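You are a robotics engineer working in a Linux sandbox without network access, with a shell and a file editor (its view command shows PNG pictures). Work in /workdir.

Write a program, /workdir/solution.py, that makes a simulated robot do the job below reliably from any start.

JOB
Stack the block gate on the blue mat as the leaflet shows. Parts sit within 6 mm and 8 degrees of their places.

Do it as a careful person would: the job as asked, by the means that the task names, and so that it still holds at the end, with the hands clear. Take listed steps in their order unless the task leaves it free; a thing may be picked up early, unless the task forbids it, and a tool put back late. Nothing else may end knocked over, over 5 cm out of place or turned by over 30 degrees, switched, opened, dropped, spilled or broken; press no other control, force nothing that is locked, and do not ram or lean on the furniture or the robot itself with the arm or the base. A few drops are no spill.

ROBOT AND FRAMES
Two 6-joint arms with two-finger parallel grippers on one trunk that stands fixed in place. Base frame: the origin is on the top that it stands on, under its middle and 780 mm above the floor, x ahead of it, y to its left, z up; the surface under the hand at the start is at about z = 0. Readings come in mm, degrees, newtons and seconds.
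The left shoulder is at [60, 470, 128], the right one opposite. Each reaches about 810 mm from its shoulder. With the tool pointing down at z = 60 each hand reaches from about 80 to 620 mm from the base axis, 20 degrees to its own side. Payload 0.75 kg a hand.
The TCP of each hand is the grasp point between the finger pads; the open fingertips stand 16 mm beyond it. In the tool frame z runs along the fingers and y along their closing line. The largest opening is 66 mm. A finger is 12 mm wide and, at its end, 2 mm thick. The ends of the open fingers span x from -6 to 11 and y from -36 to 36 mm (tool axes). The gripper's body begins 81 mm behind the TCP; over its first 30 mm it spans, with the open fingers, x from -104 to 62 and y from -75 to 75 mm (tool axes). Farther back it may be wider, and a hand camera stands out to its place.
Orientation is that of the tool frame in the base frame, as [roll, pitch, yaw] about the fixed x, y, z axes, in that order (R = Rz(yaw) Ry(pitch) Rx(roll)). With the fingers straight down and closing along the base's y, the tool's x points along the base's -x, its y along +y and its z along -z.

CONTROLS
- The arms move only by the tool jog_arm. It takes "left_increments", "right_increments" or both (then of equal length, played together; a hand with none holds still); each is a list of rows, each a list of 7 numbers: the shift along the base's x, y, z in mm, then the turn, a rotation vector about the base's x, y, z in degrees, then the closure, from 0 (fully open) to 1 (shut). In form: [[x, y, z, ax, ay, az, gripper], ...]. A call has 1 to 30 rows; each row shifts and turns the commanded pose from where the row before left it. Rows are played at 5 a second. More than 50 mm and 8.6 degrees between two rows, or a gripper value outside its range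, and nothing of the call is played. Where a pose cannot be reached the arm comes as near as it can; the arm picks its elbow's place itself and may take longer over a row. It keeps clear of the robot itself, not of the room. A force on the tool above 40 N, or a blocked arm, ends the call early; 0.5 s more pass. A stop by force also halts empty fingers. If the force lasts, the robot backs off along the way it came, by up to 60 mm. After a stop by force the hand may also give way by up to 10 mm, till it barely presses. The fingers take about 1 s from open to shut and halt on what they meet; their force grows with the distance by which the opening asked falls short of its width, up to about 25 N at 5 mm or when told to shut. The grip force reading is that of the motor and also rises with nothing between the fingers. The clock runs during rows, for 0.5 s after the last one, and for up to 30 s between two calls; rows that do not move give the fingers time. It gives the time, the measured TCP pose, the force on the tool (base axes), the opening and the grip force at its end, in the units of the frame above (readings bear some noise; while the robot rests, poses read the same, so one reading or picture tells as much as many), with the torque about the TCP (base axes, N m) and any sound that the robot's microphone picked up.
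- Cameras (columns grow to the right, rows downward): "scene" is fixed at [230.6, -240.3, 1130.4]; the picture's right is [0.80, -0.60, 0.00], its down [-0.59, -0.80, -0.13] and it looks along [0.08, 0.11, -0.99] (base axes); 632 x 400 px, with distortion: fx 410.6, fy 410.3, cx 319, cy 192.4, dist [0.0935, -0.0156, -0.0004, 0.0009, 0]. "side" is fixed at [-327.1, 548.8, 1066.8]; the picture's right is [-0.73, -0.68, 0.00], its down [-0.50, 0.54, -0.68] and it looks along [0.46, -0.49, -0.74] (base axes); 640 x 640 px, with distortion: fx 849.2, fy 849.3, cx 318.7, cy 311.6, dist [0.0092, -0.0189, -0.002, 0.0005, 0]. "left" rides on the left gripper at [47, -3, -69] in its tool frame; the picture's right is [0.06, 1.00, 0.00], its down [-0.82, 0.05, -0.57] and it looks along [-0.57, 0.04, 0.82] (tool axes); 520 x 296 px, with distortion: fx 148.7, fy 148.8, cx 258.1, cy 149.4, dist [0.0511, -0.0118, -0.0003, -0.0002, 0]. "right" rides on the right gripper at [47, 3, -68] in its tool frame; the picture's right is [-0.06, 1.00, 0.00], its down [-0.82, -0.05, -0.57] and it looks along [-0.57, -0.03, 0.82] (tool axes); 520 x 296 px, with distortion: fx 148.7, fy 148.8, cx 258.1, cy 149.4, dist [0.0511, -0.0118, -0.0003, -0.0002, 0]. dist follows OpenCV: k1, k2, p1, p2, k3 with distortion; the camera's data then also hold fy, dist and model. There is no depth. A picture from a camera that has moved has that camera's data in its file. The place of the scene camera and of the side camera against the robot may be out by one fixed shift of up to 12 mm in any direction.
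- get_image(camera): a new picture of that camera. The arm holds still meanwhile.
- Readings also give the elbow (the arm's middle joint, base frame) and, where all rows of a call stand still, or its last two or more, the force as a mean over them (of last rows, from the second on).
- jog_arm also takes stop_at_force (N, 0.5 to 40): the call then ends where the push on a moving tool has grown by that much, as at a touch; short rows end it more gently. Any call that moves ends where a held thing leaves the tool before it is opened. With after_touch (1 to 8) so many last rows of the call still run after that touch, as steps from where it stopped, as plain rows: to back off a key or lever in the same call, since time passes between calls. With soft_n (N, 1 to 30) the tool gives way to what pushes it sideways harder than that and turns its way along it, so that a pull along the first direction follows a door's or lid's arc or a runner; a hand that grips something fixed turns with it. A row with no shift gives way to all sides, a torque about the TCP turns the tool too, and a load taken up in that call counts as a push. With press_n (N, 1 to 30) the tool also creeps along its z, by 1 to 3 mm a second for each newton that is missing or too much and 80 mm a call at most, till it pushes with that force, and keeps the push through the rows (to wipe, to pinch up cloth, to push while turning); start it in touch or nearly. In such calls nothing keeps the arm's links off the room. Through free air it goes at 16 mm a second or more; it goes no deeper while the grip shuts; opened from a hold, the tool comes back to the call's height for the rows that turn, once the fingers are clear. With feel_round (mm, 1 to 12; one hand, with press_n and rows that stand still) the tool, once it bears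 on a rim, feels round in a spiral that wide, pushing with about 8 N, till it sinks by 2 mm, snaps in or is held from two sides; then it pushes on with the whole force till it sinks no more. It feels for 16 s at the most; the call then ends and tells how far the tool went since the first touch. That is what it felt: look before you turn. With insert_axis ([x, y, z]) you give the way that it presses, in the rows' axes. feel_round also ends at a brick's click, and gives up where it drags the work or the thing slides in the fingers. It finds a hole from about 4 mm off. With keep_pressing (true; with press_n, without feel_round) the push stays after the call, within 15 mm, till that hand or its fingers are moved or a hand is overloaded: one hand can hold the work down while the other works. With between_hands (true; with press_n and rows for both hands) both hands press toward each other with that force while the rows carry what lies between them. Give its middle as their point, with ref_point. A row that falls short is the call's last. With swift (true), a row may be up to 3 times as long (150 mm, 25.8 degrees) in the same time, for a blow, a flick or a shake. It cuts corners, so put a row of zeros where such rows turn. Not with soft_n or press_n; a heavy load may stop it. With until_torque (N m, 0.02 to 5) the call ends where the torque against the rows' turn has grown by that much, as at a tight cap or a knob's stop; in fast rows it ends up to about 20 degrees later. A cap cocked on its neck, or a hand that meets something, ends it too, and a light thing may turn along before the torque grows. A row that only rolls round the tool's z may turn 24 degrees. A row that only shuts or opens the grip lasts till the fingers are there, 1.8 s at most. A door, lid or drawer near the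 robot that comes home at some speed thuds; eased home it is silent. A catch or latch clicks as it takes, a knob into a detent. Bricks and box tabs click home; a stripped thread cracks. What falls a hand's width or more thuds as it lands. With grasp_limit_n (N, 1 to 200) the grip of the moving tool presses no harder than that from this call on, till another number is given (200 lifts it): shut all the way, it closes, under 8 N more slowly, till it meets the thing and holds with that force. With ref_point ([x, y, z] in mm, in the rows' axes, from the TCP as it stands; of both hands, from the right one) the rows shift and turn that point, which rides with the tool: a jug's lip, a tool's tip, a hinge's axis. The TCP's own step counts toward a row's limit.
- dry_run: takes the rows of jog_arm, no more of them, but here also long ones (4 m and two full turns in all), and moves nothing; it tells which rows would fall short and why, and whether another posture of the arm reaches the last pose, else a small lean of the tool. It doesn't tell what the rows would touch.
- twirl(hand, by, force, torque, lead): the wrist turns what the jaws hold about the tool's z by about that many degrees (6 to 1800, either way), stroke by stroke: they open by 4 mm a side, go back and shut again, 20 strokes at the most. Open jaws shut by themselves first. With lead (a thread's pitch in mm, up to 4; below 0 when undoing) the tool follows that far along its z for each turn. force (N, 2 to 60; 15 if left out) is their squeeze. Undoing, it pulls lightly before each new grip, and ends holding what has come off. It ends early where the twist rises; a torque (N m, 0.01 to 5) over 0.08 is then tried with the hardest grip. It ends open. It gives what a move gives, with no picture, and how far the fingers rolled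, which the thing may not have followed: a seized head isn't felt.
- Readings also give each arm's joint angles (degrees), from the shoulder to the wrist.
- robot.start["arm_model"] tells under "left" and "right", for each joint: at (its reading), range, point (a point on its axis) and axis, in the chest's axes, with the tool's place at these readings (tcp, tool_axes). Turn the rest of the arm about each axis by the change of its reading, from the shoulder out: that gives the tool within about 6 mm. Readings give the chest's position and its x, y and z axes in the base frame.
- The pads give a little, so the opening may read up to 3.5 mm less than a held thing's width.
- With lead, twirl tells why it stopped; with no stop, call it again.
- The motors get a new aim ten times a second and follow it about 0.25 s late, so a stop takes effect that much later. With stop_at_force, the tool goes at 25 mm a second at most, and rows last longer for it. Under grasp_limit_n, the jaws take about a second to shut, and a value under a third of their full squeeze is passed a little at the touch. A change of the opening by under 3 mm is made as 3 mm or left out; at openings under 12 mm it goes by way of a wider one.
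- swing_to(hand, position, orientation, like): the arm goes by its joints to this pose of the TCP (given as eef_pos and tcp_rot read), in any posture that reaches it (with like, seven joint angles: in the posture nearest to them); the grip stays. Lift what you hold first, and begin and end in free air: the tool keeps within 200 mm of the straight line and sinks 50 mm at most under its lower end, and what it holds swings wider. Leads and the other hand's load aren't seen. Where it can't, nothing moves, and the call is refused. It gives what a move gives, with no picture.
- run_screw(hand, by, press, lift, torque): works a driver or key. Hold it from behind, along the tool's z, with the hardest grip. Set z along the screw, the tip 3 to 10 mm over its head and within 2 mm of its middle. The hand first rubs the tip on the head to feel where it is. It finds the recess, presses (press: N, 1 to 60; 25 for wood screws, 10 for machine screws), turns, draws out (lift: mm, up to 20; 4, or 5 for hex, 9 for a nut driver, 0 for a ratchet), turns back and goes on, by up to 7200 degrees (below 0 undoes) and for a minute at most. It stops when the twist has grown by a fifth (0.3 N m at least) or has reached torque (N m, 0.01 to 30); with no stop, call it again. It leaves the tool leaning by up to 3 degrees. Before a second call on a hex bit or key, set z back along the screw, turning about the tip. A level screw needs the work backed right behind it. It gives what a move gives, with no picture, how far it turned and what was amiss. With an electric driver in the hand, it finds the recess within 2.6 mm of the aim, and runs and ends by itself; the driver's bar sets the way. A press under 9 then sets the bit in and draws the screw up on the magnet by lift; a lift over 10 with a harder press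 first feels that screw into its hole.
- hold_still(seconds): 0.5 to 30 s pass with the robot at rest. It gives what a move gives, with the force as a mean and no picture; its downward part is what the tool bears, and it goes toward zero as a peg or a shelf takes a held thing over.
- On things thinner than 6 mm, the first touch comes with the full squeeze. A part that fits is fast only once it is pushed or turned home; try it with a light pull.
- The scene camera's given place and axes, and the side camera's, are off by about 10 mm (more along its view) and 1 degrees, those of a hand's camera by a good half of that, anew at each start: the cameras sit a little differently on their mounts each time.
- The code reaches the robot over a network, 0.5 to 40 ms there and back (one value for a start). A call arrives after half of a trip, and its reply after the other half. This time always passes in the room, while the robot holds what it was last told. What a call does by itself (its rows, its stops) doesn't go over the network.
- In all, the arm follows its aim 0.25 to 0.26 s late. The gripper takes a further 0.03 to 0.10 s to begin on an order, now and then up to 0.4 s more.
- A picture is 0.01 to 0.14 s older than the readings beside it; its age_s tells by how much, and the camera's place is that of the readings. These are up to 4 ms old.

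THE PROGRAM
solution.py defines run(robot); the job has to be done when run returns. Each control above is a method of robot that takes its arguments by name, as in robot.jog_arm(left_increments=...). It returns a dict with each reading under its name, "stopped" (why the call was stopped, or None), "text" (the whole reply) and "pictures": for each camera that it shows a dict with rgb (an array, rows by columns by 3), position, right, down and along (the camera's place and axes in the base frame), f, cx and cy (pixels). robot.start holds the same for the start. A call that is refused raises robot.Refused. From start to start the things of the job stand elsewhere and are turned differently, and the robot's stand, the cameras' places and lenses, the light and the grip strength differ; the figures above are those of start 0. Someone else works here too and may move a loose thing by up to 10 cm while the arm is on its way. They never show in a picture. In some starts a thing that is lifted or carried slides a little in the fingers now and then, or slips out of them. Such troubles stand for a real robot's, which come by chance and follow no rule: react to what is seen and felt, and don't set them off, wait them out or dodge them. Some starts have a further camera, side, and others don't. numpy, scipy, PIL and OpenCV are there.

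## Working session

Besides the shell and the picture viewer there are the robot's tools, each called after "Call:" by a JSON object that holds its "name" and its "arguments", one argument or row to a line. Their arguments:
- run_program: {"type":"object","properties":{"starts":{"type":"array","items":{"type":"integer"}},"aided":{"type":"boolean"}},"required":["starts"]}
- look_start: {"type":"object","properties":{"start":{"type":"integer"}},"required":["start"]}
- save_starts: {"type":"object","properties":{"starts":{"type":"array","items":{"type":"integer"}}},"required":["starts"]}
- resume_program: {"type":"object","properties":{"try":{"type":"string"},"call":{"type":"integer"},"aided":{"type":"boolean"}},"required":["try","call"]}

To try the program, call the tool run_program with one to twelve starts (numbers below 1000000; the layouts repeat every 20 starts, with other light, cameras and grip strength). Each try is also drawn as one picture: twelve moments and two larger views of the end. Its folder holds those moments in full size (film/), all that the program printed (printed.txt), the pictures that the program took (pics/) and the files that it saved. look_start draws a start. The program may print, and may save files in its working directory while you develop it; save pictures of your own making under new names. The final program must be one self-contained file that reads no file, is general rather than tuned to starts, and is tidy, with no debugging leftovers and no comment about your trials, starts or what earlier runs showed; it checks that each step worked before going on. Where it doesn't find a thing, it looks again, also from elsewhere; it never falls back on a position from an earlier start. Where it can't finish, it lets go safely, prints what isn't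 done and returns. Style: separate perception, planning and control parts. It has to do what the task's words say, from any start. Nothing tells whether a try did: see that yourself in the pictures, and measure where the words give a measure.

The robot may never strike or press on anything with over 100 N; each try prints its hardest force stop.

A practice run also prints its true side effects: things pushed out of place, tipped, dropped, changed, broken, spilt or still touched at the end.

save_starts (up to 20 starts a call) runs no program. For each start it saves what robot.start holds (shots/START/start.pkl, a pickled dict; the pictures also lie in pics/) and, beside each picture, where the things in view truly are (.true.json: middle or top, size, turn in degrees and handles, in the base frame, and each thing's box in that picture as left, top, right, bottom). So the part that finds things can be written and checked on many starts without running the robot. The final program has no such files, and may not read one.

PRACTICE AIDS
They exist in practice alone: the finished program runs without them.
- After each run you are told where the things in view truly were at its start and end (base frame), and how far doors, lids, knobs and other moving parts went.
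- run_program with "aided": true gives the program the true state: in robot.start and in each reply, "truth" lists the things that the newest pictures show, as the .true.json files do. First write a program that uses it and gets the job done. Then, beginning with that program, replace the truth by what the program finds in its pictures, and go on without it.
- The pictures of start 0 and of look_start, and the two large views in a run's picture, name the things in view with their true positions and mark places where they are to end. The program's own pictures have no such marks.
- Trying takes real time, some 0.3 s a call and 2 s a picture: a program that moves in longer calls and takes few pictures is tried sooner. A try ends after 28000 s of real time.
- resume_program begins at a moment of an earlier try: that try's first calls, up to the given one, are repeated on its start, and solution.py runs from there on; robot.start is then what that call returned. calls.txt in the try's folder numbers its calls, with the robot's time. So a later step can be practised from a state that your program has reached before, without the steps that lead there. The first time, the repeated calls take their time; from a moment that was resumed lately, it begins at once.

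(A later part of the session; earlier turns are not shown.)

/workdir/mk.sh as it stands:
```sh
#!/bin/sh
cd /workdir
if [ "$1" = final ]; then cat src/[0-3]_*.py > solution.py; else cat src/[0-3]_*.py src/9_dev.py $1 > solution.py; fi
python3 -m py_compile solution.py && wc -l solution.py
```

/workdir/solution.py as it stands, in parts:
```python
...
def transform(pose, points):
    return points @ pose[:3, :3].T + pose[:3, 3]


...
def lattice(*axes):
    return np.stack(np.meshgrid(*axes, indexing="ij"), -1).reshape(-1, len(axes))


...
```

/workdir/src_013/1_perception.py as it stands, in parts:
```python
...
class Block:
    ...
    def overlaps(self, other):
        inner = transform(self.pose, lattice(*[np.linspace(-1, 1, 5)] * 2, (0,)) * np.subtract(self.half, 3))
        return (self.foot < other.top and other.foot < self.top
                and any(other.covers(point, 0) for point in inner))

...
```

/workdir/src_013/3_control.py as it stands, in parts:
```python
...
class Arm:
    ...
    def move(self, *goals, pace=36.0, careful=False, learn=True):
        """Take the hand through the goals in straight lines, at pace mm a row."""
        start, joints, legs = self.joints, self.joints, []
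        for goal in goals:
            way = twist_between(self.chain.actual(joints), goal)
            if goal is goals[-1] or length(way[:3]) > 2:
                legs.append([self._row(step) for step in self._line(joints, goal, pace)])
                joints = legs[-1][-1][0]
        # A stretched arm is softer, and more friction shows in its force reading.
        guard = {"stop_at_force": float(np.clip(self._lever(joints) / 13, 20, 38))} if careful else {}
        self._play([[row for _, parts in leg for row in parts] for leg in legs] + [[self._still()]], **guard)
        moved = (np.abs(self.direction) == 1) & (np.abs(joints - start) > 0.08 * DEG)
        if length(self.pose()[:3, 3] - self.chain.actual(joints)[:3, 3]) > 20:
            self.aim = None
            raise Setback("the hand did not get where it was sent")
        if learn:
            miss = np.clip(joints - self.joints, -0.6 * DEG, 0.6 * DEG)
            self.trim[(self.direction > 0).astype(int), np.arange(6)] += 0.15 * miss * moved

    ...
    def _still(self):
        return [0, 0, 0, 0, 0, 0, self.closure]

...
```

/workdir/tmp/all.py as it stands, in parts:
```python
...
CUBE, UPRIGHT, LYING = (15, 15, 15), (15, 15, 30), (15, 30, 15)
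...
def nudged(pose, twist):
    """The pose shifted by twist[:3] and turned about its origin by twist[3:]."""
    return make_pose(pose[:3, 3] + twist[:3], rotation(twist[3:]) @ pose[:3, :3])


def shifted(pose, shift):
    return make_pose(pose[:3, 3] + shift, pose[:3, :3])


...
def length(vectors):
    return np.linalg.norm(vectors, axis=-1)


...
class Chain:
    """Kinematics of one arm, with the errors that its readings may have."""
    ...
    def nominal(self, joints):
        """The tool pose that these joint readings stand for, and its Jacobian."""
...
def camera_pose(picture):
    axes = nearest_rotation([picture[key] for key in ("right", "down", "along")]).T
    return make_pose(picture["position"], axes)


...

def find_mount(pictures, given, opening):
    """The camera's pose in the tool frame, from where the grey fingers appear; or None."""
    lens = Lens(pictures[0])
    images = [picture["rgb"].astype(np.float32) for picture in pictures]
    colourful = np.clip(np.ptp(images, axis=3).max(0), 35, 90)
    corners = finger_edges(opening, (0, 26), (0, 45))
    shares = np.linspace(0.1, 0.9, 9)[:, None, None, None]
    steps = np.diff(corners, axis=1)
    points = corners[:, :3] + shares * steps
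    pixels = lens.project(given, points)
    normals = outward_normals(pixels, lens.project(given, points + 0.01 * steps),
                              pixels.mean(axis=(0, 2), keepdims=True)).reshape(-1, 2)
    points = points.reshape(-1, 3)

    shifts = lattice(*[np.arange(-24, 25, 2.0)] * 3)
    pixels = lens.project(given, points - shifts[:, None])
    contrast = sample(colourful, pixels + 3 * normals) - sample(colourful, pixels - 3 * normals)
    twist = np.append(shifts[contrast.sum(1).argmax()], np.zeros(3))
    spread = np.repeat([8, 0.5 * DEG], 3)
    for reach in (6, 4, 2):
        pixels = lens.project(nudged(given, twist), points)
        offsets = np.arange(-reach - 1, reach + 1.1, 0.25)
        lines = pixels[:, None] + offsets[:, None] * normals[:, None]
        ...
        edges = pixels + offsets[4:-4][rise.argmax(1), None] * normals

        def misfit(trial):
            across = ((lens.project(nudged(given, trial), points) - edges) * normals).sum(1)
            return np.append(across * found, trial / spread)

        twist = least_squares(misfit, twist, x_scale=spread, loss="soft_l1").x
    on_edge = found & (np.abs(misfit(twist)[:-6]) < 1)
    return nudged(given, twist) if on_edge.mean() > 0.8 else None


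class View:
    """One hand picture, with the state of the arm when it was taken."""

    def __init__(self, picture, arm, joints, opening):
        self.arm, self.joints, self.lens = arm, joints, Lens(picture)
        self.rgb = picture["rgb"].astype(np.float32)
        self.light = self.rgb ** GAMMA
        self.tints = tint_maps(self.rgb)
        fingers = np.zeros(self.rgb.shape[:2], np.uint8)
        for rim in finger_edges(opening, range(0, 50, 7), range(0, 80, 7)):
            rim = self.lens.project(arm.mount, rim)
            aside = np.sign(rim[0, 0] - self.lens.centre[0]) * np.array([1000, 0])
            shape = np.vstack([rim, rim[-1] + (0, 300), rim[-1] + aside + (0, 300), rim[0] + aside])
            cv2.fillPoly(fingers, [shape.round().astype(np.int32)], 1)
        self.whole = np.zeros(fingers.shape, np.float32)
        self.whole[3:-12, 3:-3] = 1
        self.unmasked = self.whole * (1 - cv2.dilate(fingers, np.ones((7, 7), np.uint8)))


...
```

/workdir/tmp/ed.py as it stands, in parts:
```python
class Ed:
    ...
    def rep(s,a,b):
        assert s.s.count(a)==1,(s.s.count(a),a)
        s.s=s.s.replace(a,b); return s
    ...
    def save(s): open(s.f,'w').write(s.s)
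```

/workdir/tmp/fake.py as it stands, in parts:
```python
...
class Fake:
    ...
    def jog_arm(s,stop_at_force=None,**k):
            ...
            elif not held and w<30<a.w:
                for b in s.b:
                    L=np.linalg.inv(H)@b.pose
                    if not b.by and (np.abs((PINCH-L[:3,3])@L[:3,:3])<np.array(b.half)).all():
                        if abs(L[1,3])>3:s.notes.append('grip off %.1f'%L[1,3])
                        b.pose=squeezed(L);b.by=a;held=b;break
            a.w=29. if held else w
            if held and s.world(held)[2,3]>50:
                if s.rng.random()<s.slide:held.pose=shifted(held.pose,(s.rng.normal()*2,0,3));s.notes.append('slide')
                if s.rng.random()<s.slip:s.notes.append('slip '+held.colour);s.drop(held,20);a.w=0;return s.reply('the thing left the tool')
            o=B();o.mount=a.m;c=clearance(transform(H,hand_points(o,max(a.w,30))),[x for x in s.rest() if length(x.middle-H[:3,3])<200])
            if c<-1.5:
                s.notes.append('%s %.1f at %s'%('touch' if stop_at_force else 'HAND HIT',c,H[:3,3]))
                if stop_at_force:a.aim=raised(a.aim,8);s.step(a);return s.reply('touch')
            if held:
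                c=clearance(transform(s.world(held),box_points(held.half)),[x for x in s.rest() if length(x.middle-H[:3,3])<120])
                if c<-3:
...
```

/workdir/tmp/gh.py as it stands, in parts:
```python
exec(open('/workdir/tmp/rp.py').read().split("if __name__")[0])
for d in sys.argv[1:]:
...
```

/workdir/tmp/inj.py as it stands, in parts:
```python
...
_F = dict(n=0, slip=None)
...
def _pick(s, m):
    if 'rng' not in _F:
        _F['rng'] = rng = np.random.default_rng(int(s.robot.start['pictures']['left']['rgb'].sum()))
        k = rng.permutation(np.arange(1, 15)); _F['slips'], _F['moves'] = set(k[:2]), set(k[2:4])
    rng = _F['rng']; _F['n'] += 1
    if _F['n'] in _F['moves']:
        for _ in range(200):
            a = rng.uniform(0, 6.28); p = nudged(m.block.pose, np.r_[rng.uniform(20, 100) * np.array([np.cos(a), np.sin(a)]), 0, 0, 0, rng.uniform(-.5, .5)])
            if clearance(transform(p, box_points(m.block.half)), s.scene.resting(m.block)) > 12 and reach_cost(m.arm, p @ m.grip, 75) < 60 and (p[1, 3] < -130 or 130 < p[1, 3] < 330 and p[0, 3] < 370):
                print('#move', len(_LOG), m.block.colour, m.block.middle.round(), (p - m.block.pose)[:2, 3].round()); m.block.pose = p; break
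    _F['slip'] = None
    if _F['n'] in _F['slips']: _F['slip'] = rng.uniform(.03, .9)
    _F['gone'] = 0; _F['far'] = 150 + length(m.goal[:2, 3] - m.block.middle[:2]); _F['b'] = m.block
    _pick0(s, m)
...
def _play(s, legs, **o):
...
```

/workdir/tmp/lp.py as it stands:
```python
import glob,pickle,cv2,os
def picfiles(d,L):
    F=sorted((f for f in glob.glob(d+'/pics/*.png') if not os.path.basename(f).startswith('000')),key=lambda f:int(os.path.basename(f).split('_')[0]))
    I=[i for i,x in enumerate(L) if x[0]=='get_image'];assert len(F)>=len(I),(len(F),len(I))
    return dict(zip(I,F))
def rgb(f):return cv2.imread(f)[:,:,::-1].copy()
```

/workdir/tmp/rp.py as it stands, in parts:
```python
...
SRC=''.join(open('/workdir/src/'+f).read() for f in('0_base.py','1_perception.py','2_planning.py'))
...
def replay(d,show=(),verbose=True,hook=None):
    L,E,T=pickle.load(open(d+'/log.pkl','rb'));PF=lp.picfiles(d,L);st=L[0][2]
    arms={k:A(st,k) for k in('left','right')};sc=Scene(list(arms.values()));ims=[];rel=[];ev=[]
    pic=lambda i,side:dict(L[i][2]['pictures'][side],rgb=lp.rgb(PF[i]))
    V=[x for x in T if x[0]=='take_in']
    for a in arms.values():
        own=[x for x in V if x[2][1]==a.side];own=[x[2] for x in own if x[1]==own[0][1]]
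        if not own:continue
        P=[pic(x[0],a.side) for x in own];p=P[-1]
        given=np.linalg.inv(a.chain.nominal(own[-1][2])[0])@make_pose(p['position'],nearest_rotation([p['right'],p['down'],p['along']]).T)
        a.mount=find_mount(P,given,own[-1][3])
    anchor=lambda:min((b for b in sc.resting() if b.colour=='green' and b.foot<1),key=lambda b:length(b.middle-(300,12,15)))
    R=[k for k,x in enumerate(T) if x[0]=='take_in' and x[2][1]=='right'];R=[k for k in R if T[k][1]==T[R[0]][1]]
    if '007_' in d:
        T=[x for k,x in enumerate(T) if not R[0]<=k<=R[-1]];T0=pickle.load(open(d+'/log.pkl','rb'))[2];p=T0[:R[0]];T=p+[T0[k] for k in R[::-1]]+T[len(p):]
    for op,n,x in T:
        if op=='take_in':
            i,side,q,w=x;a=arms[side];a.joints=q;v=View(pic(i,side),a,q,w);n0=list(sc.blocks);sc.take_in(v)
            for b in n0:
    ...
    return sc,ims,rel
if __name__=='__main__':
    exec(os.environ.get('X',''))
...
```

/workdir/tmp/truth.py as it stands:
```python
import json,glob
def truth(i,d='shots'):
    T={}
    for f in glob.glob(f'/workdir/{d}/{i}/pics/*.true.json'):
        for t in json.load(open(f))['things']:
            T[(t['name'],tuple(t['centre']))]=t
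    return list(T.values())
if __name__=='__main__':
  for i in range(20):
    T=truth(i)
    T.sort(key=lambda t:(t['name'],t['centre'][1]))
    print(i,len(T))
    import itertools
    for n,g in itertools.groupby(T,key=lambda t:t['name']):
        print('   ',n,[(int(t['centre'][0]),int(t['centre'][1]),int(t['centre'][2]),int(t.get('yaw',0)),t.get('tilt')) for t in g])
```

View /workdir/tmp/a.png

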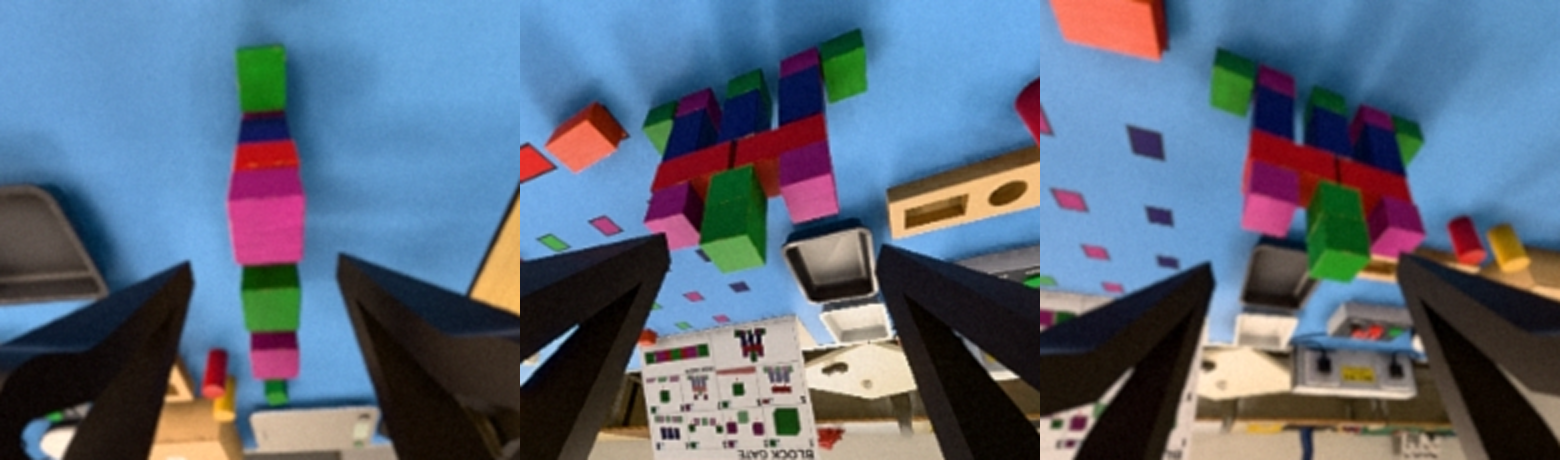

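```bash
cd /workdir; export OMP_NUM_THREADS=1 OPENBLAS_NUM_THREADS=1; cat > tmp/mg.py <<'E'
exec(open('/workdir/tmp/rp.py').read().split("if __name__")[0])
from truth import truth
src=SRC[SRC.index('def find_mount'):SRC.index('class View')].replace('return nudged(given, twist) if on_edge.mean() > 0.8 else None','return on_edge.mean(),twist').replace('find_mount','fm');exec(src)
for d in sys.argv[1:]:
    L,E,T=pickle.load(open(d+'/log.pkl','rb'));PF=lp.picfiles(d,L);st=L[0][2];V=[x for x in T if x[0]=='take_in'];out=[]
    for side in('left','right'):
        own=[x for x in V if x[2][1]==side];own=[x[2] for x in own if x[1]==own[0][1]];P=[dict(L[x[0]][2]['pictures'][side],rgb=lp.rgb(PF[x[0]])) for x in own]
        given=np.linalg.inv(Chain(st,side).nominal(own[-1][2])[0])@camera_pose(P[-1]);q,tw=fm(P,given,own[-1][3]);out.append('%.2f/%.0f'%(q,np.abs(tw[:3]).max()))
    K=[e[2] for e in E if e[1]=='take_in'];red=[];org=[]
    for k in K[14:]:
        for c,h,p,held,sight,hue in k['blocks']:
            if c in('red','other') and h==LYING and not held:(org if length(p[:2,3]-(301,-152))<20 and p[2,3]<20 else red).append(hue)
    TT=truth(int(d.split('start')[1])%20);far=max(min(length(p[:2,3]-t['centre'][:2]) for t in TT if c in t['name']) for c,h,p,*_ in K[14]['blocks'] if c!='other')
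    n=sum(c!='other' for c,*_ in K[14]['blocks'])
    print(d[5:],'mount',*out,'red %.3f'%max(red),'orange %.3f'%min(org,default=9),'survey n',n,'far %.0f'%far)
E
python3 tmp/mg.py runs/012_* runs/013_* runs/014_*
```

```text
012_start1004 mount 1.00/6 1.00/9 red 0.028 orange 0.182 survey n 14 far 14
012_start1012 mount 1.00/4 1.00/10 red 0.036 orange 0.176 survey n 14 far 2
012_start1013 mount 1.00/14 1.00/5 red 0.056 orange 0.263 survey n 14 far 8
012_start1015 mount 1.00/6 1.00/8 red 0.031 orange 0.245 survey n 14 far 4
012_start1018 mount 1.00/8 1.00/7 red 0.102 orange 0.218 survey n 15 far 531
012_start1019 mount 1.00/6 1.00/3 red 0.065 orange 0.269 survey n 14 far 6
013_start2000 mount 1.00/6 1.00/2 red 0.075 orange 0.273 survey n 14 far 4
013_start2001 mount 1.00/4 1.00/4 red -0.001 orange 0.254 survey n 14 far 5
013_start2002 mount 1.00/23 1.00/3 red 0.028 orange 0.167 survey n 14 far 5
013_start2003 mount 1.00/10 1.00/4 red 0.039 orange 0.231 survey n 14 far 7
013_start2005 mount 1.00/11 1.00/13 red 0.034 orange 0.212 survey n 14 far 6
013_start2006 mount 1.00/9 1.00/2 red -0.000 orange 0.277 survey n 14 far 2
013_start2007 mount 1.00/3 1.00/4 red 0.039 orange 0.242 survey n 14 far 3
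013_start2008 mount 1.00/2 1.00/2 red 0.028 orange 0.255 survey n 14 far 4
013_start2013 mount 1.00/2 1.00/20 red 0.027 orange 0.254 survey n 14 far 7
013_start2018 mount 1.00/9 1.00/8 red 0.013 orange 0.253 survey n 14 far 4
014_start3009 mount 1.00/6 1.00/4 red 0.061 orange 0.287 survey n 14 far 4
014_start3010 mount 1.00/10 1.00/3 red -0.004 orange 0.207 survey n 14 far 3
014_start3011 mount 1.00/7 1.00/1 red 0.043 orange 0.258 survey n 14 far 2
014_start3014 mount 1.00/4 1.00/4 red 0.066 orange 0.279 survey n 14 far 5
014_start3016 mount 1.00/4 1.00/14 red 0.011 orange 0.188 survey n 14 far 6
014_start3017 mount 1.00/2 1.00/9 red 0.063 orange 0.176 survey n 14 far 4
```

```bash
cd /workdir; export OMP_NUM_THREADS=1 OPENBLAS_NUM_THREADS=1; cat > tmp/mg2.py <<'E'
exec(open('/workdir/tmp/rp.py').read().split("if __name__")[0])
src=SRC[SRC.index('def find_mount'):SRC.index('class View')]
exec(src.replace('find_mount','wide').replace('np.arange(-24, 25, 2.0)','np.arange(-35, 36, 2.5)'))
rng=np.random.default_rng(0);R=[];TW=[]
for d in sys.argv[1:]:
    L,E,T=pickle.load(open(d+'/log.pkl','rb'));PF=lp.picfiles(d,L);st=L[0][2];V=[x for x in T if x[0]=='take_in']
    for side in('left','right'):
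        own=[x for x in V if x[2][1]==side];own=[x[2] for x in own if x[1]==own[0][1]];P=[dict(L[x[0]][2]['pictures'][side],rgb=lp.rgb(PF[x[0]])) for x in own]
        given=np.linalg.inv(Chain(st,side).nominal(own[-1][2])[0])@camera_pose(P[-1]);w=own[-1][3];m=find_mount(P,given,w);TW.append((m-given)[:3,3]@given[:3,:3])
        row=[]
        for g in(given,shifted(given,(m-given)[:3,3]+given[:3,2]*rng.choice([-36,36])+rng.normal(size=3)*5)):
            for f in(find_mount,wide):
                t=time.time();x=f(P,g,w);row.append(99 if x is None else length((x-m)[:3,3]))
        R.append(row)
R=np.array(R);print('sd along camera axes',np.std(TW,0),'n',len(R),'>1.5mm',(R>1.5).sum(0),'none',(R==99).sum(0),'max',np.where(R==99,0,R).max(0),'t %.2f'%(time.time()-t))
E
python3 tmp/mg2.py runs/012_* runs/013_* & python3 tmp/mg2.py runs/014_* runs/009_* ; wait
```

```text
sd along camera axes [3.5 3.6 5.5] n 28 >1.5mm [0 0 4 0] none [0 0 3 0] max [ 0.   0.5 10.3  0.7] t 0.19
sd along camera axes [4.  3.7 9. ] n 32 >1.5mm [0 0 4 0] none [0 0 4 0] max [0.  0.2 1.2 0.4] t 0.20
```

```bash
cd /workdir; export OMP_NUM_THREADS=1 OPENBLAS_NUM_THREADS=1; sed -i 's/np.arange(-24, 25, 2.0)/np.arange(-35, 36, 2.5)/' src/1_perception.py; sed 's/if s.rng.random()<s.slide:held.pose=shifted(held.pose,(s.rng.normal()\*2,0,3))/if s.rng.random()<s.slide and not getattr(held,"slid",0):held.slid=1;held.pose=nudged(held.pose,np.array([s.rng.normal()*4,0,s.rng.uniform(6,13),0,s.rng.normal()*8*DEG,0]))/' tmp/fake.py > tmp/fake2.py; grep -c slid=1 tmp/fake2.py; (timeout 550 python3 tmp/fake2.py "slide=.012" 0 1 2 3 4 5 > tmp/o1 2>&1 & timeout 550 python3 tmp/fake2.py "slide=.012" 6 7 8 9 10 11 > tmp/o2 2>&1; wait); cat tmp/o1 tmp/o2 | uniq -c | cut -c1-330
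```

```text
1
      2 Trying again: the block can no longer be set down there
      1 The gate is stacked.
      1 0 sim 392 calls 355 pics 127 wall 34 err 2.6 slide; slide; slide; slide; slide; slide
      1 The gate is stacked.
      1 1 sim 340 calls 306 pics 108 wall 29 err 1.3 slide; slide; slide
      1 Trying again: the block can no longer be set down there
      1 The gate is stacked.
      1 2 sim 372 calls 329 pics 117 wall 28 err 1.0 slide; slide; slide; slide; slide
      2 Trying again: touch
      1 The gate is stacked.
      1 3 sim 362 calls 326 pics 115 wall 27 err 1.8 slide; slide; slide; slide; BLOCK HIT -10.1 at [283.2  47.  114.8]; BLOCK HIT -10.1 at [283.2  47.  114.8]; BLOCK HIT -10.1 at [283.3  47.5 111.4]; BLOCK HIT -10.1 at [283.3  47.5 111.4]; release gap -12.3 tilt 5; slide; btouch -4.3 at [270.9 -16.9 119.7]; slide; slide; btouch
      1 The gate is stacked.
      1 4 sim 346 calls 307 pics 108 wall 27 err 1.5 slide; slide; slide; slide; slide; slide; slide
      1 The gate is stacked.
      1 5 sim 357 calls 310 pics 108 wall 26 err 1.6 slide; slide; slide; slide; BLOCK HIT -9.9 at [260.4  22.6 118.8]; BLOCK HIT -9.9 at [260.4  22.6 118.8]; release gap -5.5 tilt 14; slide; slide
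      2 Trying again: the block can no longer be set down there
      1 The gate is stacked.
      1 6 sim 396 calls 353 pics 126 wall 33 err 1.2 slide; slide; slide; slide; release gap 2.8 tilt 14; slide; slide; slide
      1 Trying again: the block can no longer be set down there
      1 The gate is stacked.
      1 7 sim 400 calls 359 pics 127 wall 31 err 1.1 slide; slide; slide; slide; slide
      1 Trying again: touch
      1 The gate is stacked.
      1 8 sim 388 calls 352 pics 124 wall 30 err 1.7 slide; slide; BLOCK HIT -5.0 at [320.7  59.5  85.1]; BLOCK HIT -10.4 at [320.5  59.8  78.6]; BLOCK HIT -10.4 at [320.5  59.8  78.6]; release gap -11.2 tilt 7; slide; slide; slide; btouch -4.7 at [316.7  15.1 180.7]
      1 Trying again: touch
      1 The gate is stacked.
      1 9 sim 356 calls 315 pics 111 wall 26 err 1.2 slide; slide; slide; btouch -3.0 at [298.2  32.1  89.2]; slide; slide
      1 The gate is stacked.
      1 10 sim 342 calls 305 pics 108 wall 26 err 1.7 slide; slide; slide; slide; slide; BLOCK HIT -8.9 at [332.9  29.  172.3]; release gap -9.6 tilt 4
      2 Trying again: the block can no longer be set down there
      1 The gate is stacked.
      1 11 sim 370 calls 332 pics 119 wall 28 err 1.5 slide; slide; slide; slide; slide
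```

```bash
cd /workdir; ./mk.sh final; awk 'length>108{print FILENAME": "FNR": "length}' solution.py; python3 - <<'E'
import ast,re
s=open('/workdir/solution.py').read();t=ast.parse(s)
names=[n.name for n in ast.walk(t) if isinstance(n,(ast.FunctionDef,ast.ClassDef))]+[x.id for n in t.body if isinstance(n,ast.Assign) for tg in n.targets for x in ast.walk(tg) if isinstance(x,ast.Name)]
names+=[a.asname or a.name for n in t.body if isinstance(n,(ast.Import,ast.ImportFrom)) for a in n.names]
names+=list({n.attr for n in ast.walk(t) if isinstance(n,ast.Attribute) and isinstance(n.ctx,ast.Store)})
print('used once:',[n for n in names if len(re.findall(r'\b'+n+r'\b',s))<2])
for f in ast.walk(t):
    if isinstance(f,ast.FunctionDef):
        used={n.id for n in ast.walk(f) if isinstance(n,ast.Name) and isinstance(n.ctx,ast.Load)}
        un=[a.arg for a in f.args.args if a.arg not in used and a.arg!='self']+[n.id for n in ast.walk(f) if isinstance(n,ast.Name) and isinstance(n.ctx,ast.Store) and n.id not in used and n.id!='_']
        if un:print(f.name,un)
print('triple blanks',len(re.findall(r'\n\n\n\n',s)),'open(',s.count('open('),'prints',s.count('print('))
E
grep -n "^# ====" -B3 -A2 solution.py | head -40; grep -n "#" solution.py | grep -v "====\|----" | cut -c1-150
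```

```text
1731 solution.py
solution.py: 369: 109
solution.py: 1301: 109
used once: ['run', '__str__']
triple blanks 0 open( 0 prints 5
35-)
36-
37-
38:# ================================================================== geometry
39-
40-def rotation(vector):
--
169-        return self.solve(goal, np.array([sense * waist, 20 * DEG, 90 * DEG, 0, 70 * DEG, sense * roll]))
170-
171-
172:# ================================================================ perception
173-
174-GAMMA = 2.2                         # edges are located in linear light
--
877-    return scores.max(), pose
878-
879-
880:# ================================================================== planning
881-
882-PINCH = np.array([3.0, 0, 8])       # the point of the tool frame that is put on a block
--
1260-    point = np.array([280, 340 * np.sign(arm.chain.shoulder[1]), 215])
1261-    return hand_pose(point, arm.chain.bearing(point), 0)
1262-
1263:# =================================================================== control
1264-
1265-class Setback(Exception):
22:# Half sizes of the shapes as they rest on the mat.
25:# The leaflet's steps: colour, shape, height of the middle, places along the row.
100:    MOVING = [0, 1, 3, 4, 5, 6]     # the entries of a joint reading that move
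102:    # Spread of the errors: joint offsets, sag, the stand's place, the hand's
103:    # seat, and a rest that drifts with the posture.
168:        sense = np.sign(self.axes[0, 2])    # the two arms count their turns opposite ways
174:GAMMA = 2.2                         # edges are located in linear light
175:CHAMFER = 0.7                       # of the blocks' edges
177:# Red and orange share a tint; their hue tells them apart afterwards.
194:    # Navy faces mirror the mat, yet stay bluer than it; mirroring red, they turn dusky.
339:    pose: np.ndarray            # in the base frame, or in the tool frame while it is held
343:    in_sight: bool = False      # confirmed by the newest picture
344:    doubts: int = 0             # pictures in a row that failed to show it
416:        # Beside a face that shows as a sliver, its two edges are easily mixed up.
438:        # The bright mat bleeds into dark faces, so the tint ends a little inside the rim.
447:    share: float = 0            # of the rim, in view
448:    fill: float = 0             # of the inside, in the block's tint
449:    match: float = 0            # of the rim, where that tint ends
450:    snug: float = 0             # of the rim, right on an edge of the picture
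451:    other: float = 0            # of the inside, plainly showing something else
544:        # Glare can make any face look like a blue one.
575:        self.open_mat = []          # per wide view: where it saw bare mat
576:        self.last_loss = None       # where a block was last missed
577:        self.clues = []             # rated guesses that were too weak for the map
882:PINCH = np.array([3.0, 0, 8])       # the point of the tool frame that is put on a block
883:WIDE, NARROW, FULL = 52, 43, 66     # openings
884:HOVER = 75                          # height of the first look above a grip
885:CARRY_FLOOR = 80                    # the lowest point of a travelling hand or block
886:APPROACH_FLOOR = 38                 # the same on the last stretch, just over a cube
887:SITE = np.array([300.0, 10, 0])     # where both hands reach a gate well
969:    place: np.ndarray           # in the gate's frame, whose y runs along the row
971:    accepted: bool = False      # it was filled when the newest move began
986:    EASE = 1.0                  # widens the leaflet's narrow gaps
994:        self.leeway = (65, 20 * DEG)    # how far from the frame the first cube may stand
1065:    grip: np.ndarray            # the hand, in the frame of the block as it lies now
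1069:    half: tuple                 # the block's shape at the goal
1070:    in_hand: np.ndarray         # the goal's frame as the hand will hold it
1275:        self.mount = make_pose((47, 0, -69))    # until the fingers have shown better
1277:        self.aim = None                         # the commanded pose, where it is known
1278:        self.direction = np.zeros(6)            # each joint's last way, from -1 to 1
1279:        self.trim = np.zeros((2, 6))            # the learnt part of the lag, by direction
1299:        # A stretched arm is softer, and more friction shows in its force reading.
1410:    # Spots of the mat that each hand looks at first.
1423:        self.rounds = itertools.count()     # varies the viewpoints when it looks again
1424:        self.tried = set()                  # the remedies used since the last move
1576:        self.failed_grips.append(planned)       # until it has held
```

```bash
cd /workdir; sed -n '369p;1301p' solution.py; python3 - <<'E'
import sys;sys.path.insert(0,'tmp')
from ed import Ed
e=Ed('src/2_planning.py');e.s=e.s.rstrip('\n')+'\n\n\n';e.save()
Ed('src/3_control.py').rep('''        self._play([[row for _, parts in leg for row in parts] for leg in legs] + [[self._still()]], **guard)
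''','''        rows = [[row for _, parts in leg for row in parts] for leg in legs]
        self._play(rows + [[self._still()]], **guard)
''').save()
Ed('src/1_perception.py').rep('''        inner = transform(self.pose, lattice(*[np.linspace(-1, 1, 5)] * 2, (0,)) * np.subtract(self.half, 3))
''','''        grid = lattice(*[np.linspace(-1, 1, 5)] * 2, (0,))
        inner = transform(self.pose, grid * np.subtract(self.half, 3))
''').save()
s=open('tmp/inj.py').read()
s=s.replace("k = rng.permutation(np.arange(1, 15)); _F['slips'], _F['moves'] = set(k[:2]), set(k[2:4])","_F['slips'], _F['moves'] = {int(rng.integers(5, 8)), int(rng.integers(9, 16))}, set()").replace('rng.uniform(.03, .9)','rng.uniform(.72, 1.)')
open('tmp/inj2.py','w').write(s)
E
./mk.sh tmp/inj2.py
```

```text
        inner = transform(self.pose, lattice(*[np.linspace(-1, 1, 5)] * 2, (0,)) * np.subtract(self.half, 3))
        self._play([[row for _, parts in leg for row in parts] for leg in legs] + [[self._still()]], **guard)
1815 solution.py
```

Call:
{"name": "run_program", "arguments": {
  "starts": [4000,4003,4005,4007,4012,4015],
  "aided": true
}}

```text
start 4000: the program ran to its end; ended at 488 s after 374 calls; force stops 0; side effects: none; picture: runs/015_start4000/film.png
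truly, at the start (base frame, mm): green block middle [322.0, 3.0, 15.0], turned -180.0 degrees; purple block middle [519.0, -261.0, 15.0], turned -167.0 degrees; purple block middle [414.0, -372.0, 15.0], turned -160.0 degrees; green block middle [282.0, 283.0, 15.0], turned -168.0 degrees; green block middle [470.0, -359.0, 15.0], turned -180.0 degrees; long blue block middle [420.0, -95.0, 30.0], turned 170.0 degrees; long blue block middle [348.0, 243.0, 30.0], turned 168.0 degrees; long blue block middle [487.0, -166.0, 30.0], turned 179.0 degrees; long red block middle [294.0, -382.0, 15.0], turned 178.0 degrees; long red block middle [240.0, -254.0, 15.0], turned 174.0 degrees; green block middle [263.0, 223.0, 15.0], turned -175.0 degrees; purple block middle [268.0, 178.0, 15.0], turned -173.0 degrees; purple block middle [199.0, 328.0, 15.0], turned 153.0 degrees; green block middle [202.0, 239.0, 15.0], turned -169.0 degrees; orange block middle [400.0, -446.0, 15.0], turned -179.0 degrees; round peg middle [415.0, 300.0, 30.0], turned 180.0 degrees
truly, at the end (base frame, mm): green block middle [322.0, 3.0, 15.0], turned -179.0 degrees; purple block middle [323.0, -44.0, 15.0], turned -90.0 degrees; purple block middle [323.0, -46.0, 135.0], turned -90.0 degrees; green block middle [321.0, 81.0, 15.0], turned -180.0 degrees; green block middle [323.0, -76.0, 15.0], turned -90.0 degrees; long blue block middle [322.0, 1.0, 60.0], turned -180.0 degrees; long blue block middle [321.0, 48.0, 60.0], turned 91.0 degrees; long blue block middle [322.0, -44.0, 60.0], turned -90.0 degrees; long red block middle [322.0, 33.0, 105.0], turned -180.0 degrees; long red block middle [323.0, -29.0, 105.0], turned -180.0 degrees; green block middle [322.0, 2.0, 135.0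], turned 90.0 degrees; purple block middle [322.0, 48.0, 15.0], turned -180.0 degrees; purple block middle [322.0, 48.0, 135.0], turned 90.0 degrees; green block middle [322.0, 2.0, 165.0], turned 90.0 degrees; block scale tare button middle [199.0, 415.0, 19.0], slid to -0.0 (shut 0.0, open 2.0); round peg middle [415.0, 300.0, 30.0], turned 180.0 degrees
truly, parts that move: block scale tare button slides from 0 (shut) to 2 (open) mm: -0 at the start, -0 to -0 on the way, -0 at the end
#slip 167 blue [322. -80.  81.]
Trying again: left the tool
Trying again: the block can no longer be set down there
The gate is stacked.

start 4003: the program ran to its end; ended at 1698 s after 1167 calls; force stops 0; side effects: none; picture: runs/015_start4003/film.png
truly, at the start (base frame, mm): green block middle [277.0, 16.0, 15.0], turned 169.0 degrees; purple block middle [434.0, -328.0, 15.0], turned 170.0 degrees; purple block middle [467.0, -261.0, 15.0], turned 165.0 degrees; green block middle [280.0, 311.0, 15.0], turned -179.0 degrees; green block middle [513.0, -365.0, 15.0], turned -155.0 degrees; long blue block middle [585.0, -256.0, 30.0], turned -150.0 degrees; long blue block middle [321.0, 239.0, 30.0], turned 174.0 degrees; long blue block middle [379.0, -105.0, 30.0], turned -155.0 degrees; long red block middle [301.0, -435.0, 15.0], turned -148.0 degrees; long red block middle [372.0, -336.0, 15.0], turned -155.0 degrees; green block middle [263.0, 243.0, 15.0], turned 174.0 degrees; purple block middle [259.0, 199.0, 15.0], turned 176.0 degrees; purple block middle [205.0, 320.0, 15.0], turned 171.0 degrees; green block middle [190.0, 231.0, 15.0], turned -161.0 degrees; long orange block middle [301.0, -152.0, 15.0], turned -179.0 degrees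; sorting tray middle [570.0, 25.0, 16.0], turned 178.0 degrees
truly, at the end (base frame, mm): green block middle [280.0, 16.0, 15.0], turned 169.0 degrees; purple block middle [2.0, -132.0, 15.0], turned 178.0 degrees; purple block middle [271.0, -29.0, 15.0], turned 169.0 degrees; green block middle [265.0, 192.0, 15.0], turned -135.0 degrees; green block middle [266.0, -61.0, 15.0], turned -101.0 degrees; long blue block middle [279.0, 16.0, 60.0], turned -101.0 degrees; long blue block middle [289.0, 61.0, 60.0], turned -10.0 degrees; long blue block middle [354.0, 253.0, 15.0], turned 45.0 degrees; long red block middle [175.0, 226.0, 15.0], turned 49.0 degrees; long red block middle [175.0, 32.0, 15.0], turned 33.0 degrees; green block middle [268.0, -344.0, 15.0], turned 122.0 degrees; purple block middle [285.0, 62.0, 15.0], turned 169.0 degrees; purple block middle [130.0, 156.0, 15.0], turned -160.0 degrees; green block middle [292.0, 94.0, 15.0], turned 169.0 degrees; block scale tare button middle [199.0, 415.0, 19.0], slid to -0.0 (shut 0.0, open 2.0); round peg middle [415.0, 300.0, 30.0], turned 180.0 degrees
truly, parts that move: block scale tare button slides from 0 (shut) to 2 (open) mm: -0 at the start, -0 to -0 on the way, -0 at the end; timer reset button slides from 0 (shut) to 3 (open) mm: -0 at the start, -0 to -0 on the way, -0 at the end; timer stop button slides from 0 (shut) to 3 (open) mm: -0 at the start, -0 to -0 on the way, -0 at the end; block box lid turns from 0 (shut) to 104 (open) degrees: -0 at the start, -0 to -0 on the way, -0 at the end; timer start button slides from 0 (shut) to 3 (open) mm: -0 at the start, -0 to -0 on the way, -0 at the end; turntable platter turns from 0 (shut) to 360 (open) degrees: 0 at the start, 0 to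 0 on the way, 0 at the end
#slip 141 blue [281.  58.  76.]
Trying again: left the tool
#slip 327 green [275.  19. 182.]
Trying again: left the tool
Trying again: the block is not where it was
Trying again: the block is not where it was
Trying again: the block is not where it was
Trying again: the hand did not get where it was sent
Trying again: the hand did not get where it was sent
Trying again: the block can no longer be set down there
Not done: the blue block -46 mm along the row and 60 mm up, the red block 31 mm along the row and 105 mm up, the red block -31 mm along the row and 105 mm up, the green block 0 mm along the row and 135 mm up, the purple block 46 mm along the row and 135 mm up, the purple block -46 mm along the row and 135 mm up, the green block 0 mm along the row and 165 mm up

start 4005: the program ran to its end; ended at 585 s after 420 calls; force stops 0; side effects: none; picture: runs/015_start4005/film.png
truly, at the start (base frame, mm): green block middle [265.0, -4.0, 15.0], turned -170.0 degrees; purple block middle [441.0, -174.0, 15.0], turned 171.0 degrees; purple block middle [312.0, -237.0, 15.0], turned 142.0 degrees; green block middle [268.0, 188.0, 15.0], turned 158.0 degrees; green block middle [504.0, -339.0, 15.0], turned -154.0 degrees; long blue block middle [568.0, -247.0, 30.0], turned 171.0 degrees; long blue block middle [342.0, 219.0, 30.0], turned 170.0 degrees; long blue block middle [365.0, -134.0, 30.0], turned 177.0 degrees; long red block middle [281.0, -365.0, 15.0], turned 179.0 degrees; long red block middle [369.0, -335.0, 15.0], turned 175.0 degrees; green block middle [169.0, 203.0, 15.0], turned -165.0 degrees; purple block middle [181.0, 160.0, 15.0], turned -163.0 degrees; purple block middle [277.0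, 309.0, 15.0], turned 177.0 degrees; green block middle [199.0, 279.0, 15.0], turned 154.0 degrees; long orange block middle [301.0, -152.0, 15.0], turned -179.0 degrees; sorting tray middle [570.0, 25.0, 16.0], turned 178.0 degrees
truly, at the end (base frame, mm): green block middle [265.0, -4.0, 15.0], turned -170.0 degrees; purple block middle [274.0, -49.0, 135.0], turned -80.0 degrees; purple block middle [273.0, -50.0, 15.0], turned -169.0 degrees; green block middle [250.0, 75.0, 15.0], turned 101.0 degrees; green block middle [280.0, -82.0, 15.0], turned -80.0 degrees; long blue block middle [273.0, -49.0, 60.0], turned 10.0 degrees; long blue block middle [257.0, 42.0, 60.0], turned 100.0 degrees; long blue block middle [266.0, -5.0, 60.0], turned -169.0 degrees; long red block middle [259.0, 27.0, 105.0], turned -169.0 degrees; long red block middle [271.0, -36.0, 105.0], turned -170.0 degrees; green block middle [264.0, -3.0, 165.0], turned -79.0 degrees; purple block middle [256.0, 43.0, 15.0], turned -170.0 degrees; purple block middle [257.0, 42.0, 135.0], turned 101.0 degrees; green block middle [265.0, -3.0, 135.0], turned -170.0 degrees; block scale tare button middle [199.0, 415.0, 19.0], slid to -0.0 (shut 0.0, open 2.0); round peg middle [415.0, 300.0, 30.0], turned 180.0 degrees
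truly, parts that move: block scale tare button slides from 0 (shut) to 2 (open) mm: -0 at the start, -0 to -0 on the way, -0 at the end
#slip 182 blue [ 299. -138.  112.]
Trying again: left the tool
#slip 352 purple [279. -67. 152.]
Trying again: left the tool
The gate is stacked.

start 4007: the program ran to its end; ended at 483 s after 375 calls; force stops 0; side effects: none; picture: runs/015_start4007/film.png
truly, at the start (base frame, mm): green block middle [324.0, 11.0, 15.0], turned 179.0 degrees; purple block middle [413.0, -184.0, 15.0], turned -155.0 degrees; purple block middle [404.0, -301.0, 15.0], turned -178.0 degrees; green block middle [274.0, 287.0, 15.0], turned -170.0 degrees; green block middle [480.0, -303.0, 15.0], turned 157.0 degrees; long blue block middle [505.0, -184.0, 30.0], turned 162.0 degrees; long blue block middle [361.0, 291.0, 30.0], turned -173.0 degrees; long blue block middle [353.0, -254.0, 30.0], turned -169.0 degrees; long red block middle [279.0, -372.0, 15.0], turned 178.0 degrees; long red block middle [398.0, -367.0, 15.0], turned 157.0 degrees; green block middle [272.0, 232.0, 15.0], turned -177.0 degrees; purple block middle [275.0, 188.0, 15.0], turned -175.0 degrees; purple block middle [187.0, 321.0, 15.0], turned -179.0 degrees; green block middle [193.0, 197.0, 15.0], turned -151.0 degrees; round peg middle [415.0, 300.0, 30.0], turned 180.0 degrees; round peg middle [415.0, 235.0, 30.0], turned 180.0 degrees
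truly, at the end (base frame, mm): green block middle [325.0, 11.0, 15.0], turned 179.0 degrees; purple block middle [323.0, -37.0, 15.0], turned 178.0 degrees; purple block middle [324.0, -36.0, 135.0], turned -92.0 degrees; green block middle [323.0, 10.0, 165.0], turned 179.0 degrees; green block middle [322.0, -68.0, 15.0], turned 179.0 degrees; long blue block middle [324.0, -36.0, 60.0], turned 178.0 degrees; long blue block middle [325.0, 56.0, 60.0], turned 88.0 degrees; long blue block middle [325.0, 11.0, 60.0], turned -91.0 degrees; long red block middle [324.0, -22.0, 105.0], turned 178.0 degrees; long red block middle [325.0, 41.0, 105.0], turned 179.0 degrees; green block middle [325.0, 10.0, 135.0], turned 179.0 degrees; purple block middle [325.0, 57.0, 15.0], turned 179.0 degrees; purple block middle [326.0, 57.0, 135.0], turned 178.0 degrees; green block middle [327.0, 91.0, 15.0], turned 179.0 degrees; block scale tare button middle [199.0, 415.0, 19.0], slid to -0.0 (shut 0.0, open 2.0); round peg middle [415.0, 300.0, 30.0], turned 180.0 degrees
truly, parts that move: block scale tare button slides from 0 (shut) to 2 (open) mm: -0 at the start, -0 to -0 on the way, -0 at the end
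#slip 172 blue [322.   9.  76.]
Trying again: left the tool
#slip 328 green [322.  48. 184.]
Trying again: left the tool
The gate is stacked.

start 4012: the program ran to its end; ended at 690 s after 520 calls; force stops 0; side effects: none; picture: runs/015_start4012/film.png
truly, at the start (base frame, mm): green block middle [293.0, -2.0, 15.0], turned 175.0 degrees; purple block middle [406.0, -345.0, 15.0], turned -170.0 degrees; purple block middle [379.0, -229.0, 15.0], turned 163.0 degrees; green block middle [286.0, 328.0, 15.0], turned -151.0 degrees; green block middle [540.0, -349.0, 15.0], turned -170.0 degrees; long blue block middle [561.0, -130.0, 30.0], turned -162.0 degrees; long blue block middle [341.0, 209.0, 30.0], turned 152.0 degrees; long blue block middle [467.0, -151.0, 30.0], turned -138.0 degrees; long red block middle [300.0, -409.0, 15.0], turned -171.0 degrees; long red block middle [351.0, -318.0, 15.0], turned 170.0 degrees; green block middle [255.0, 222.0, 15.0], turned 180.0 degrees; purple block middle [255.0, 177.0, 15.0], turned -178.0 degrees; purple block middle [265.0, 273.0, 15.0], turned 164.0 degrees; green block middle [164.0, 181.0, 15.0], turned -178.0 degrees; long orange block middle [301.0, -152.0, 15.0], turned -179.0 degrees; round peg middle [415.0, 235.0, 30.0], turned 180.0 degrees
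truly, at the end (base frame, mm): green block middle [294.0, -2.0, 15.0], turned 175.0 degrees; purple block middle [406.0, -345.0, 15.0], turned -170.0 degrees; purple block middle [290.0, -49.0, 15.0], turned -95.0 degrees; green block middle [286.0, 328.0, 15.0], turned -151.0 degrees; green block middle [287.0, -81.0, 15.0], turned -95.0 degrees; long blue block middle [294.0, -2.0, 60.0], turned -95.0 degrees; long blue block middle [297.0, 45.0, 60.0], turned 85.0 degrees; long blue block middle [232.0, -293.0, 15.0], turned -45.0 degrees; long red block middle [300.0, -409.0, 15.0], turned -171.0 degrees; long red block middle [351.0, -318.0, 15.0], turned 170.0 degrees; green block middle [300.0, 76.0, 15.0], turned 175.0 degrees; purple block middle [297.0, 44.0, 15.0], turned 175.0 degrees; purple block middle [265.0, 273.0, 15.0], turned 164.0 degrees; green block middle [164.0, 181.0, 15.0], turned -178.0 degrees; block scale tare button middle [199.0, 415.0, 19.0], slid to -0.0 (shut 0.0, open 2.0); round peg middle [415.0, 300.0, 30.0], turned 180.0 degrees
truly, parts that move: block scale tare button slides from 0 (shut) to 2 (open) mm: -0 at the start, -0 to -0 on the way, -0 at the end
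#slip 169 blue [286. -92.  88.]
Trying again: left the tool
#slip 227 blue [ 205. -205.  100.]
Trying again: left the tool
Not done: the blue block -46 mm along the row and 60 mm up, the red block 31 mm along the row and 105 mm up, the red block -31 mm along the row and 105 mm up, the green block 0 mm along the row and 135 mm up, the purple block 46 mm along the row and 135 mm up, the purple block -46 mm along the row and 135 mm up, the green block 0 mm along the row and 165 mm up

start 4015: the program ran to its end; ended at 475 s after 363 calls; force stops 0; side effects: none; picture: runs/015_start4015/film.png
truly, at the start (base frame, mm): green block middle [272.0, 2.0, 15.0], turned 170.0 degrees; purple block middle [479.0, -234.0, 15.0], turned -161.0 degrees; purple block middle [410.0, -313.0, 15.0], turned 159.0 degrees; green block middle [326.0, 311.0, 15.0], turned 179.0 degrees; green block middle [532.0, -348.0, 15.0], turned 178.0 degrees; long blue block middle [480.0, -174.0, 30.0], turned 144.0 degrees; long blue block middle [324.0, 260.0, 30.0], turned -171.0 degrees; long blue block middle [422.0, -156.0, 30.0], turned -127.0 degrees; long red block middle [334.0, -346.0, 15.0], turned -155.0 degrees; long red block middle [238.0, -315.0, 15.0], turned 150.0 degrees; green block middle [255.0, 229.0, 15.0], turned 174.0 degrees; purple block middle [252.0, 184.0, 15.0], turned 176.0 degrees; purple block middle [191.0, 168.0, 15.0], turned -179.0 degrees; green block middle [259.0, 294.0, 15.0], turned -154.0 degrees; round peg middle [415.0, 300.0, 30.0], turned 180.0 degrees; block box lid middle [498.0, 450.0, 72.0], turned to -0.0 degrees (shut 0.0, open 104.0)
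truly, at the end (base frame, mm): green block middle [272.0, 2.0, 15.0], turned 169.0 degrees; purple block middle [264.0, -44.0, 135.0], turned -100.0 degrees; purple block middle [263.0, -44.0, 15.0], turned 169.0 degrees; green block middle [287.0, 79.0, 15.0], turned 170.0 degrees; green block middle [258.0, -76.0, 15.0], turned -100.0 degrees; long blue block middle [264.0, -43.0, 60.0], turned 170.0 degrees; long blue block middle [280.0, 48.0, 60.0], turned 170.0 degrees; long blue block middle [273.0, 2.0, 60.0], turned -11.0 degrees; long red block middle [279.0, 32.0, 105.0], turned -11.0 degrees; long red block middle [266.0, -29.0, 105.0], turned 170.0 degrees; green block middle [272.0, 2.0, 135.0], turned 170.0 degrees; purple block middle [280.0, 46.0, 135.0], turned 169.0 degrees; purple block middle [281.0, 47.0, 15.0], turned 80.0 degrees; green block middle [272.0, 1.0, 165.0], turned 170.0 degrees; block scale tare button middle [199.0, 415.0, 19.0], slid to -0.0 (shut 0.0, open 2.0); round peg middle [415.0, 300.0, 30.0], turned 180.0 degrees
truly, parts that move: block box lid turns from 0 (shut) to 104 (open) degrees: -0 at the start, -0 to -0 on the way, -0 at the end; block scale tare button slides from 0 (shut) to 2 (open) mm: -0 at the start, -0 to -0 on the way, -0 at the end
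#slip 163 blue [254. -88.  88.]
Trying again: left the tool
#slip 303 purple [ 248. -133.  159.]
Trying again: left the tool
The gate is stacked.
```

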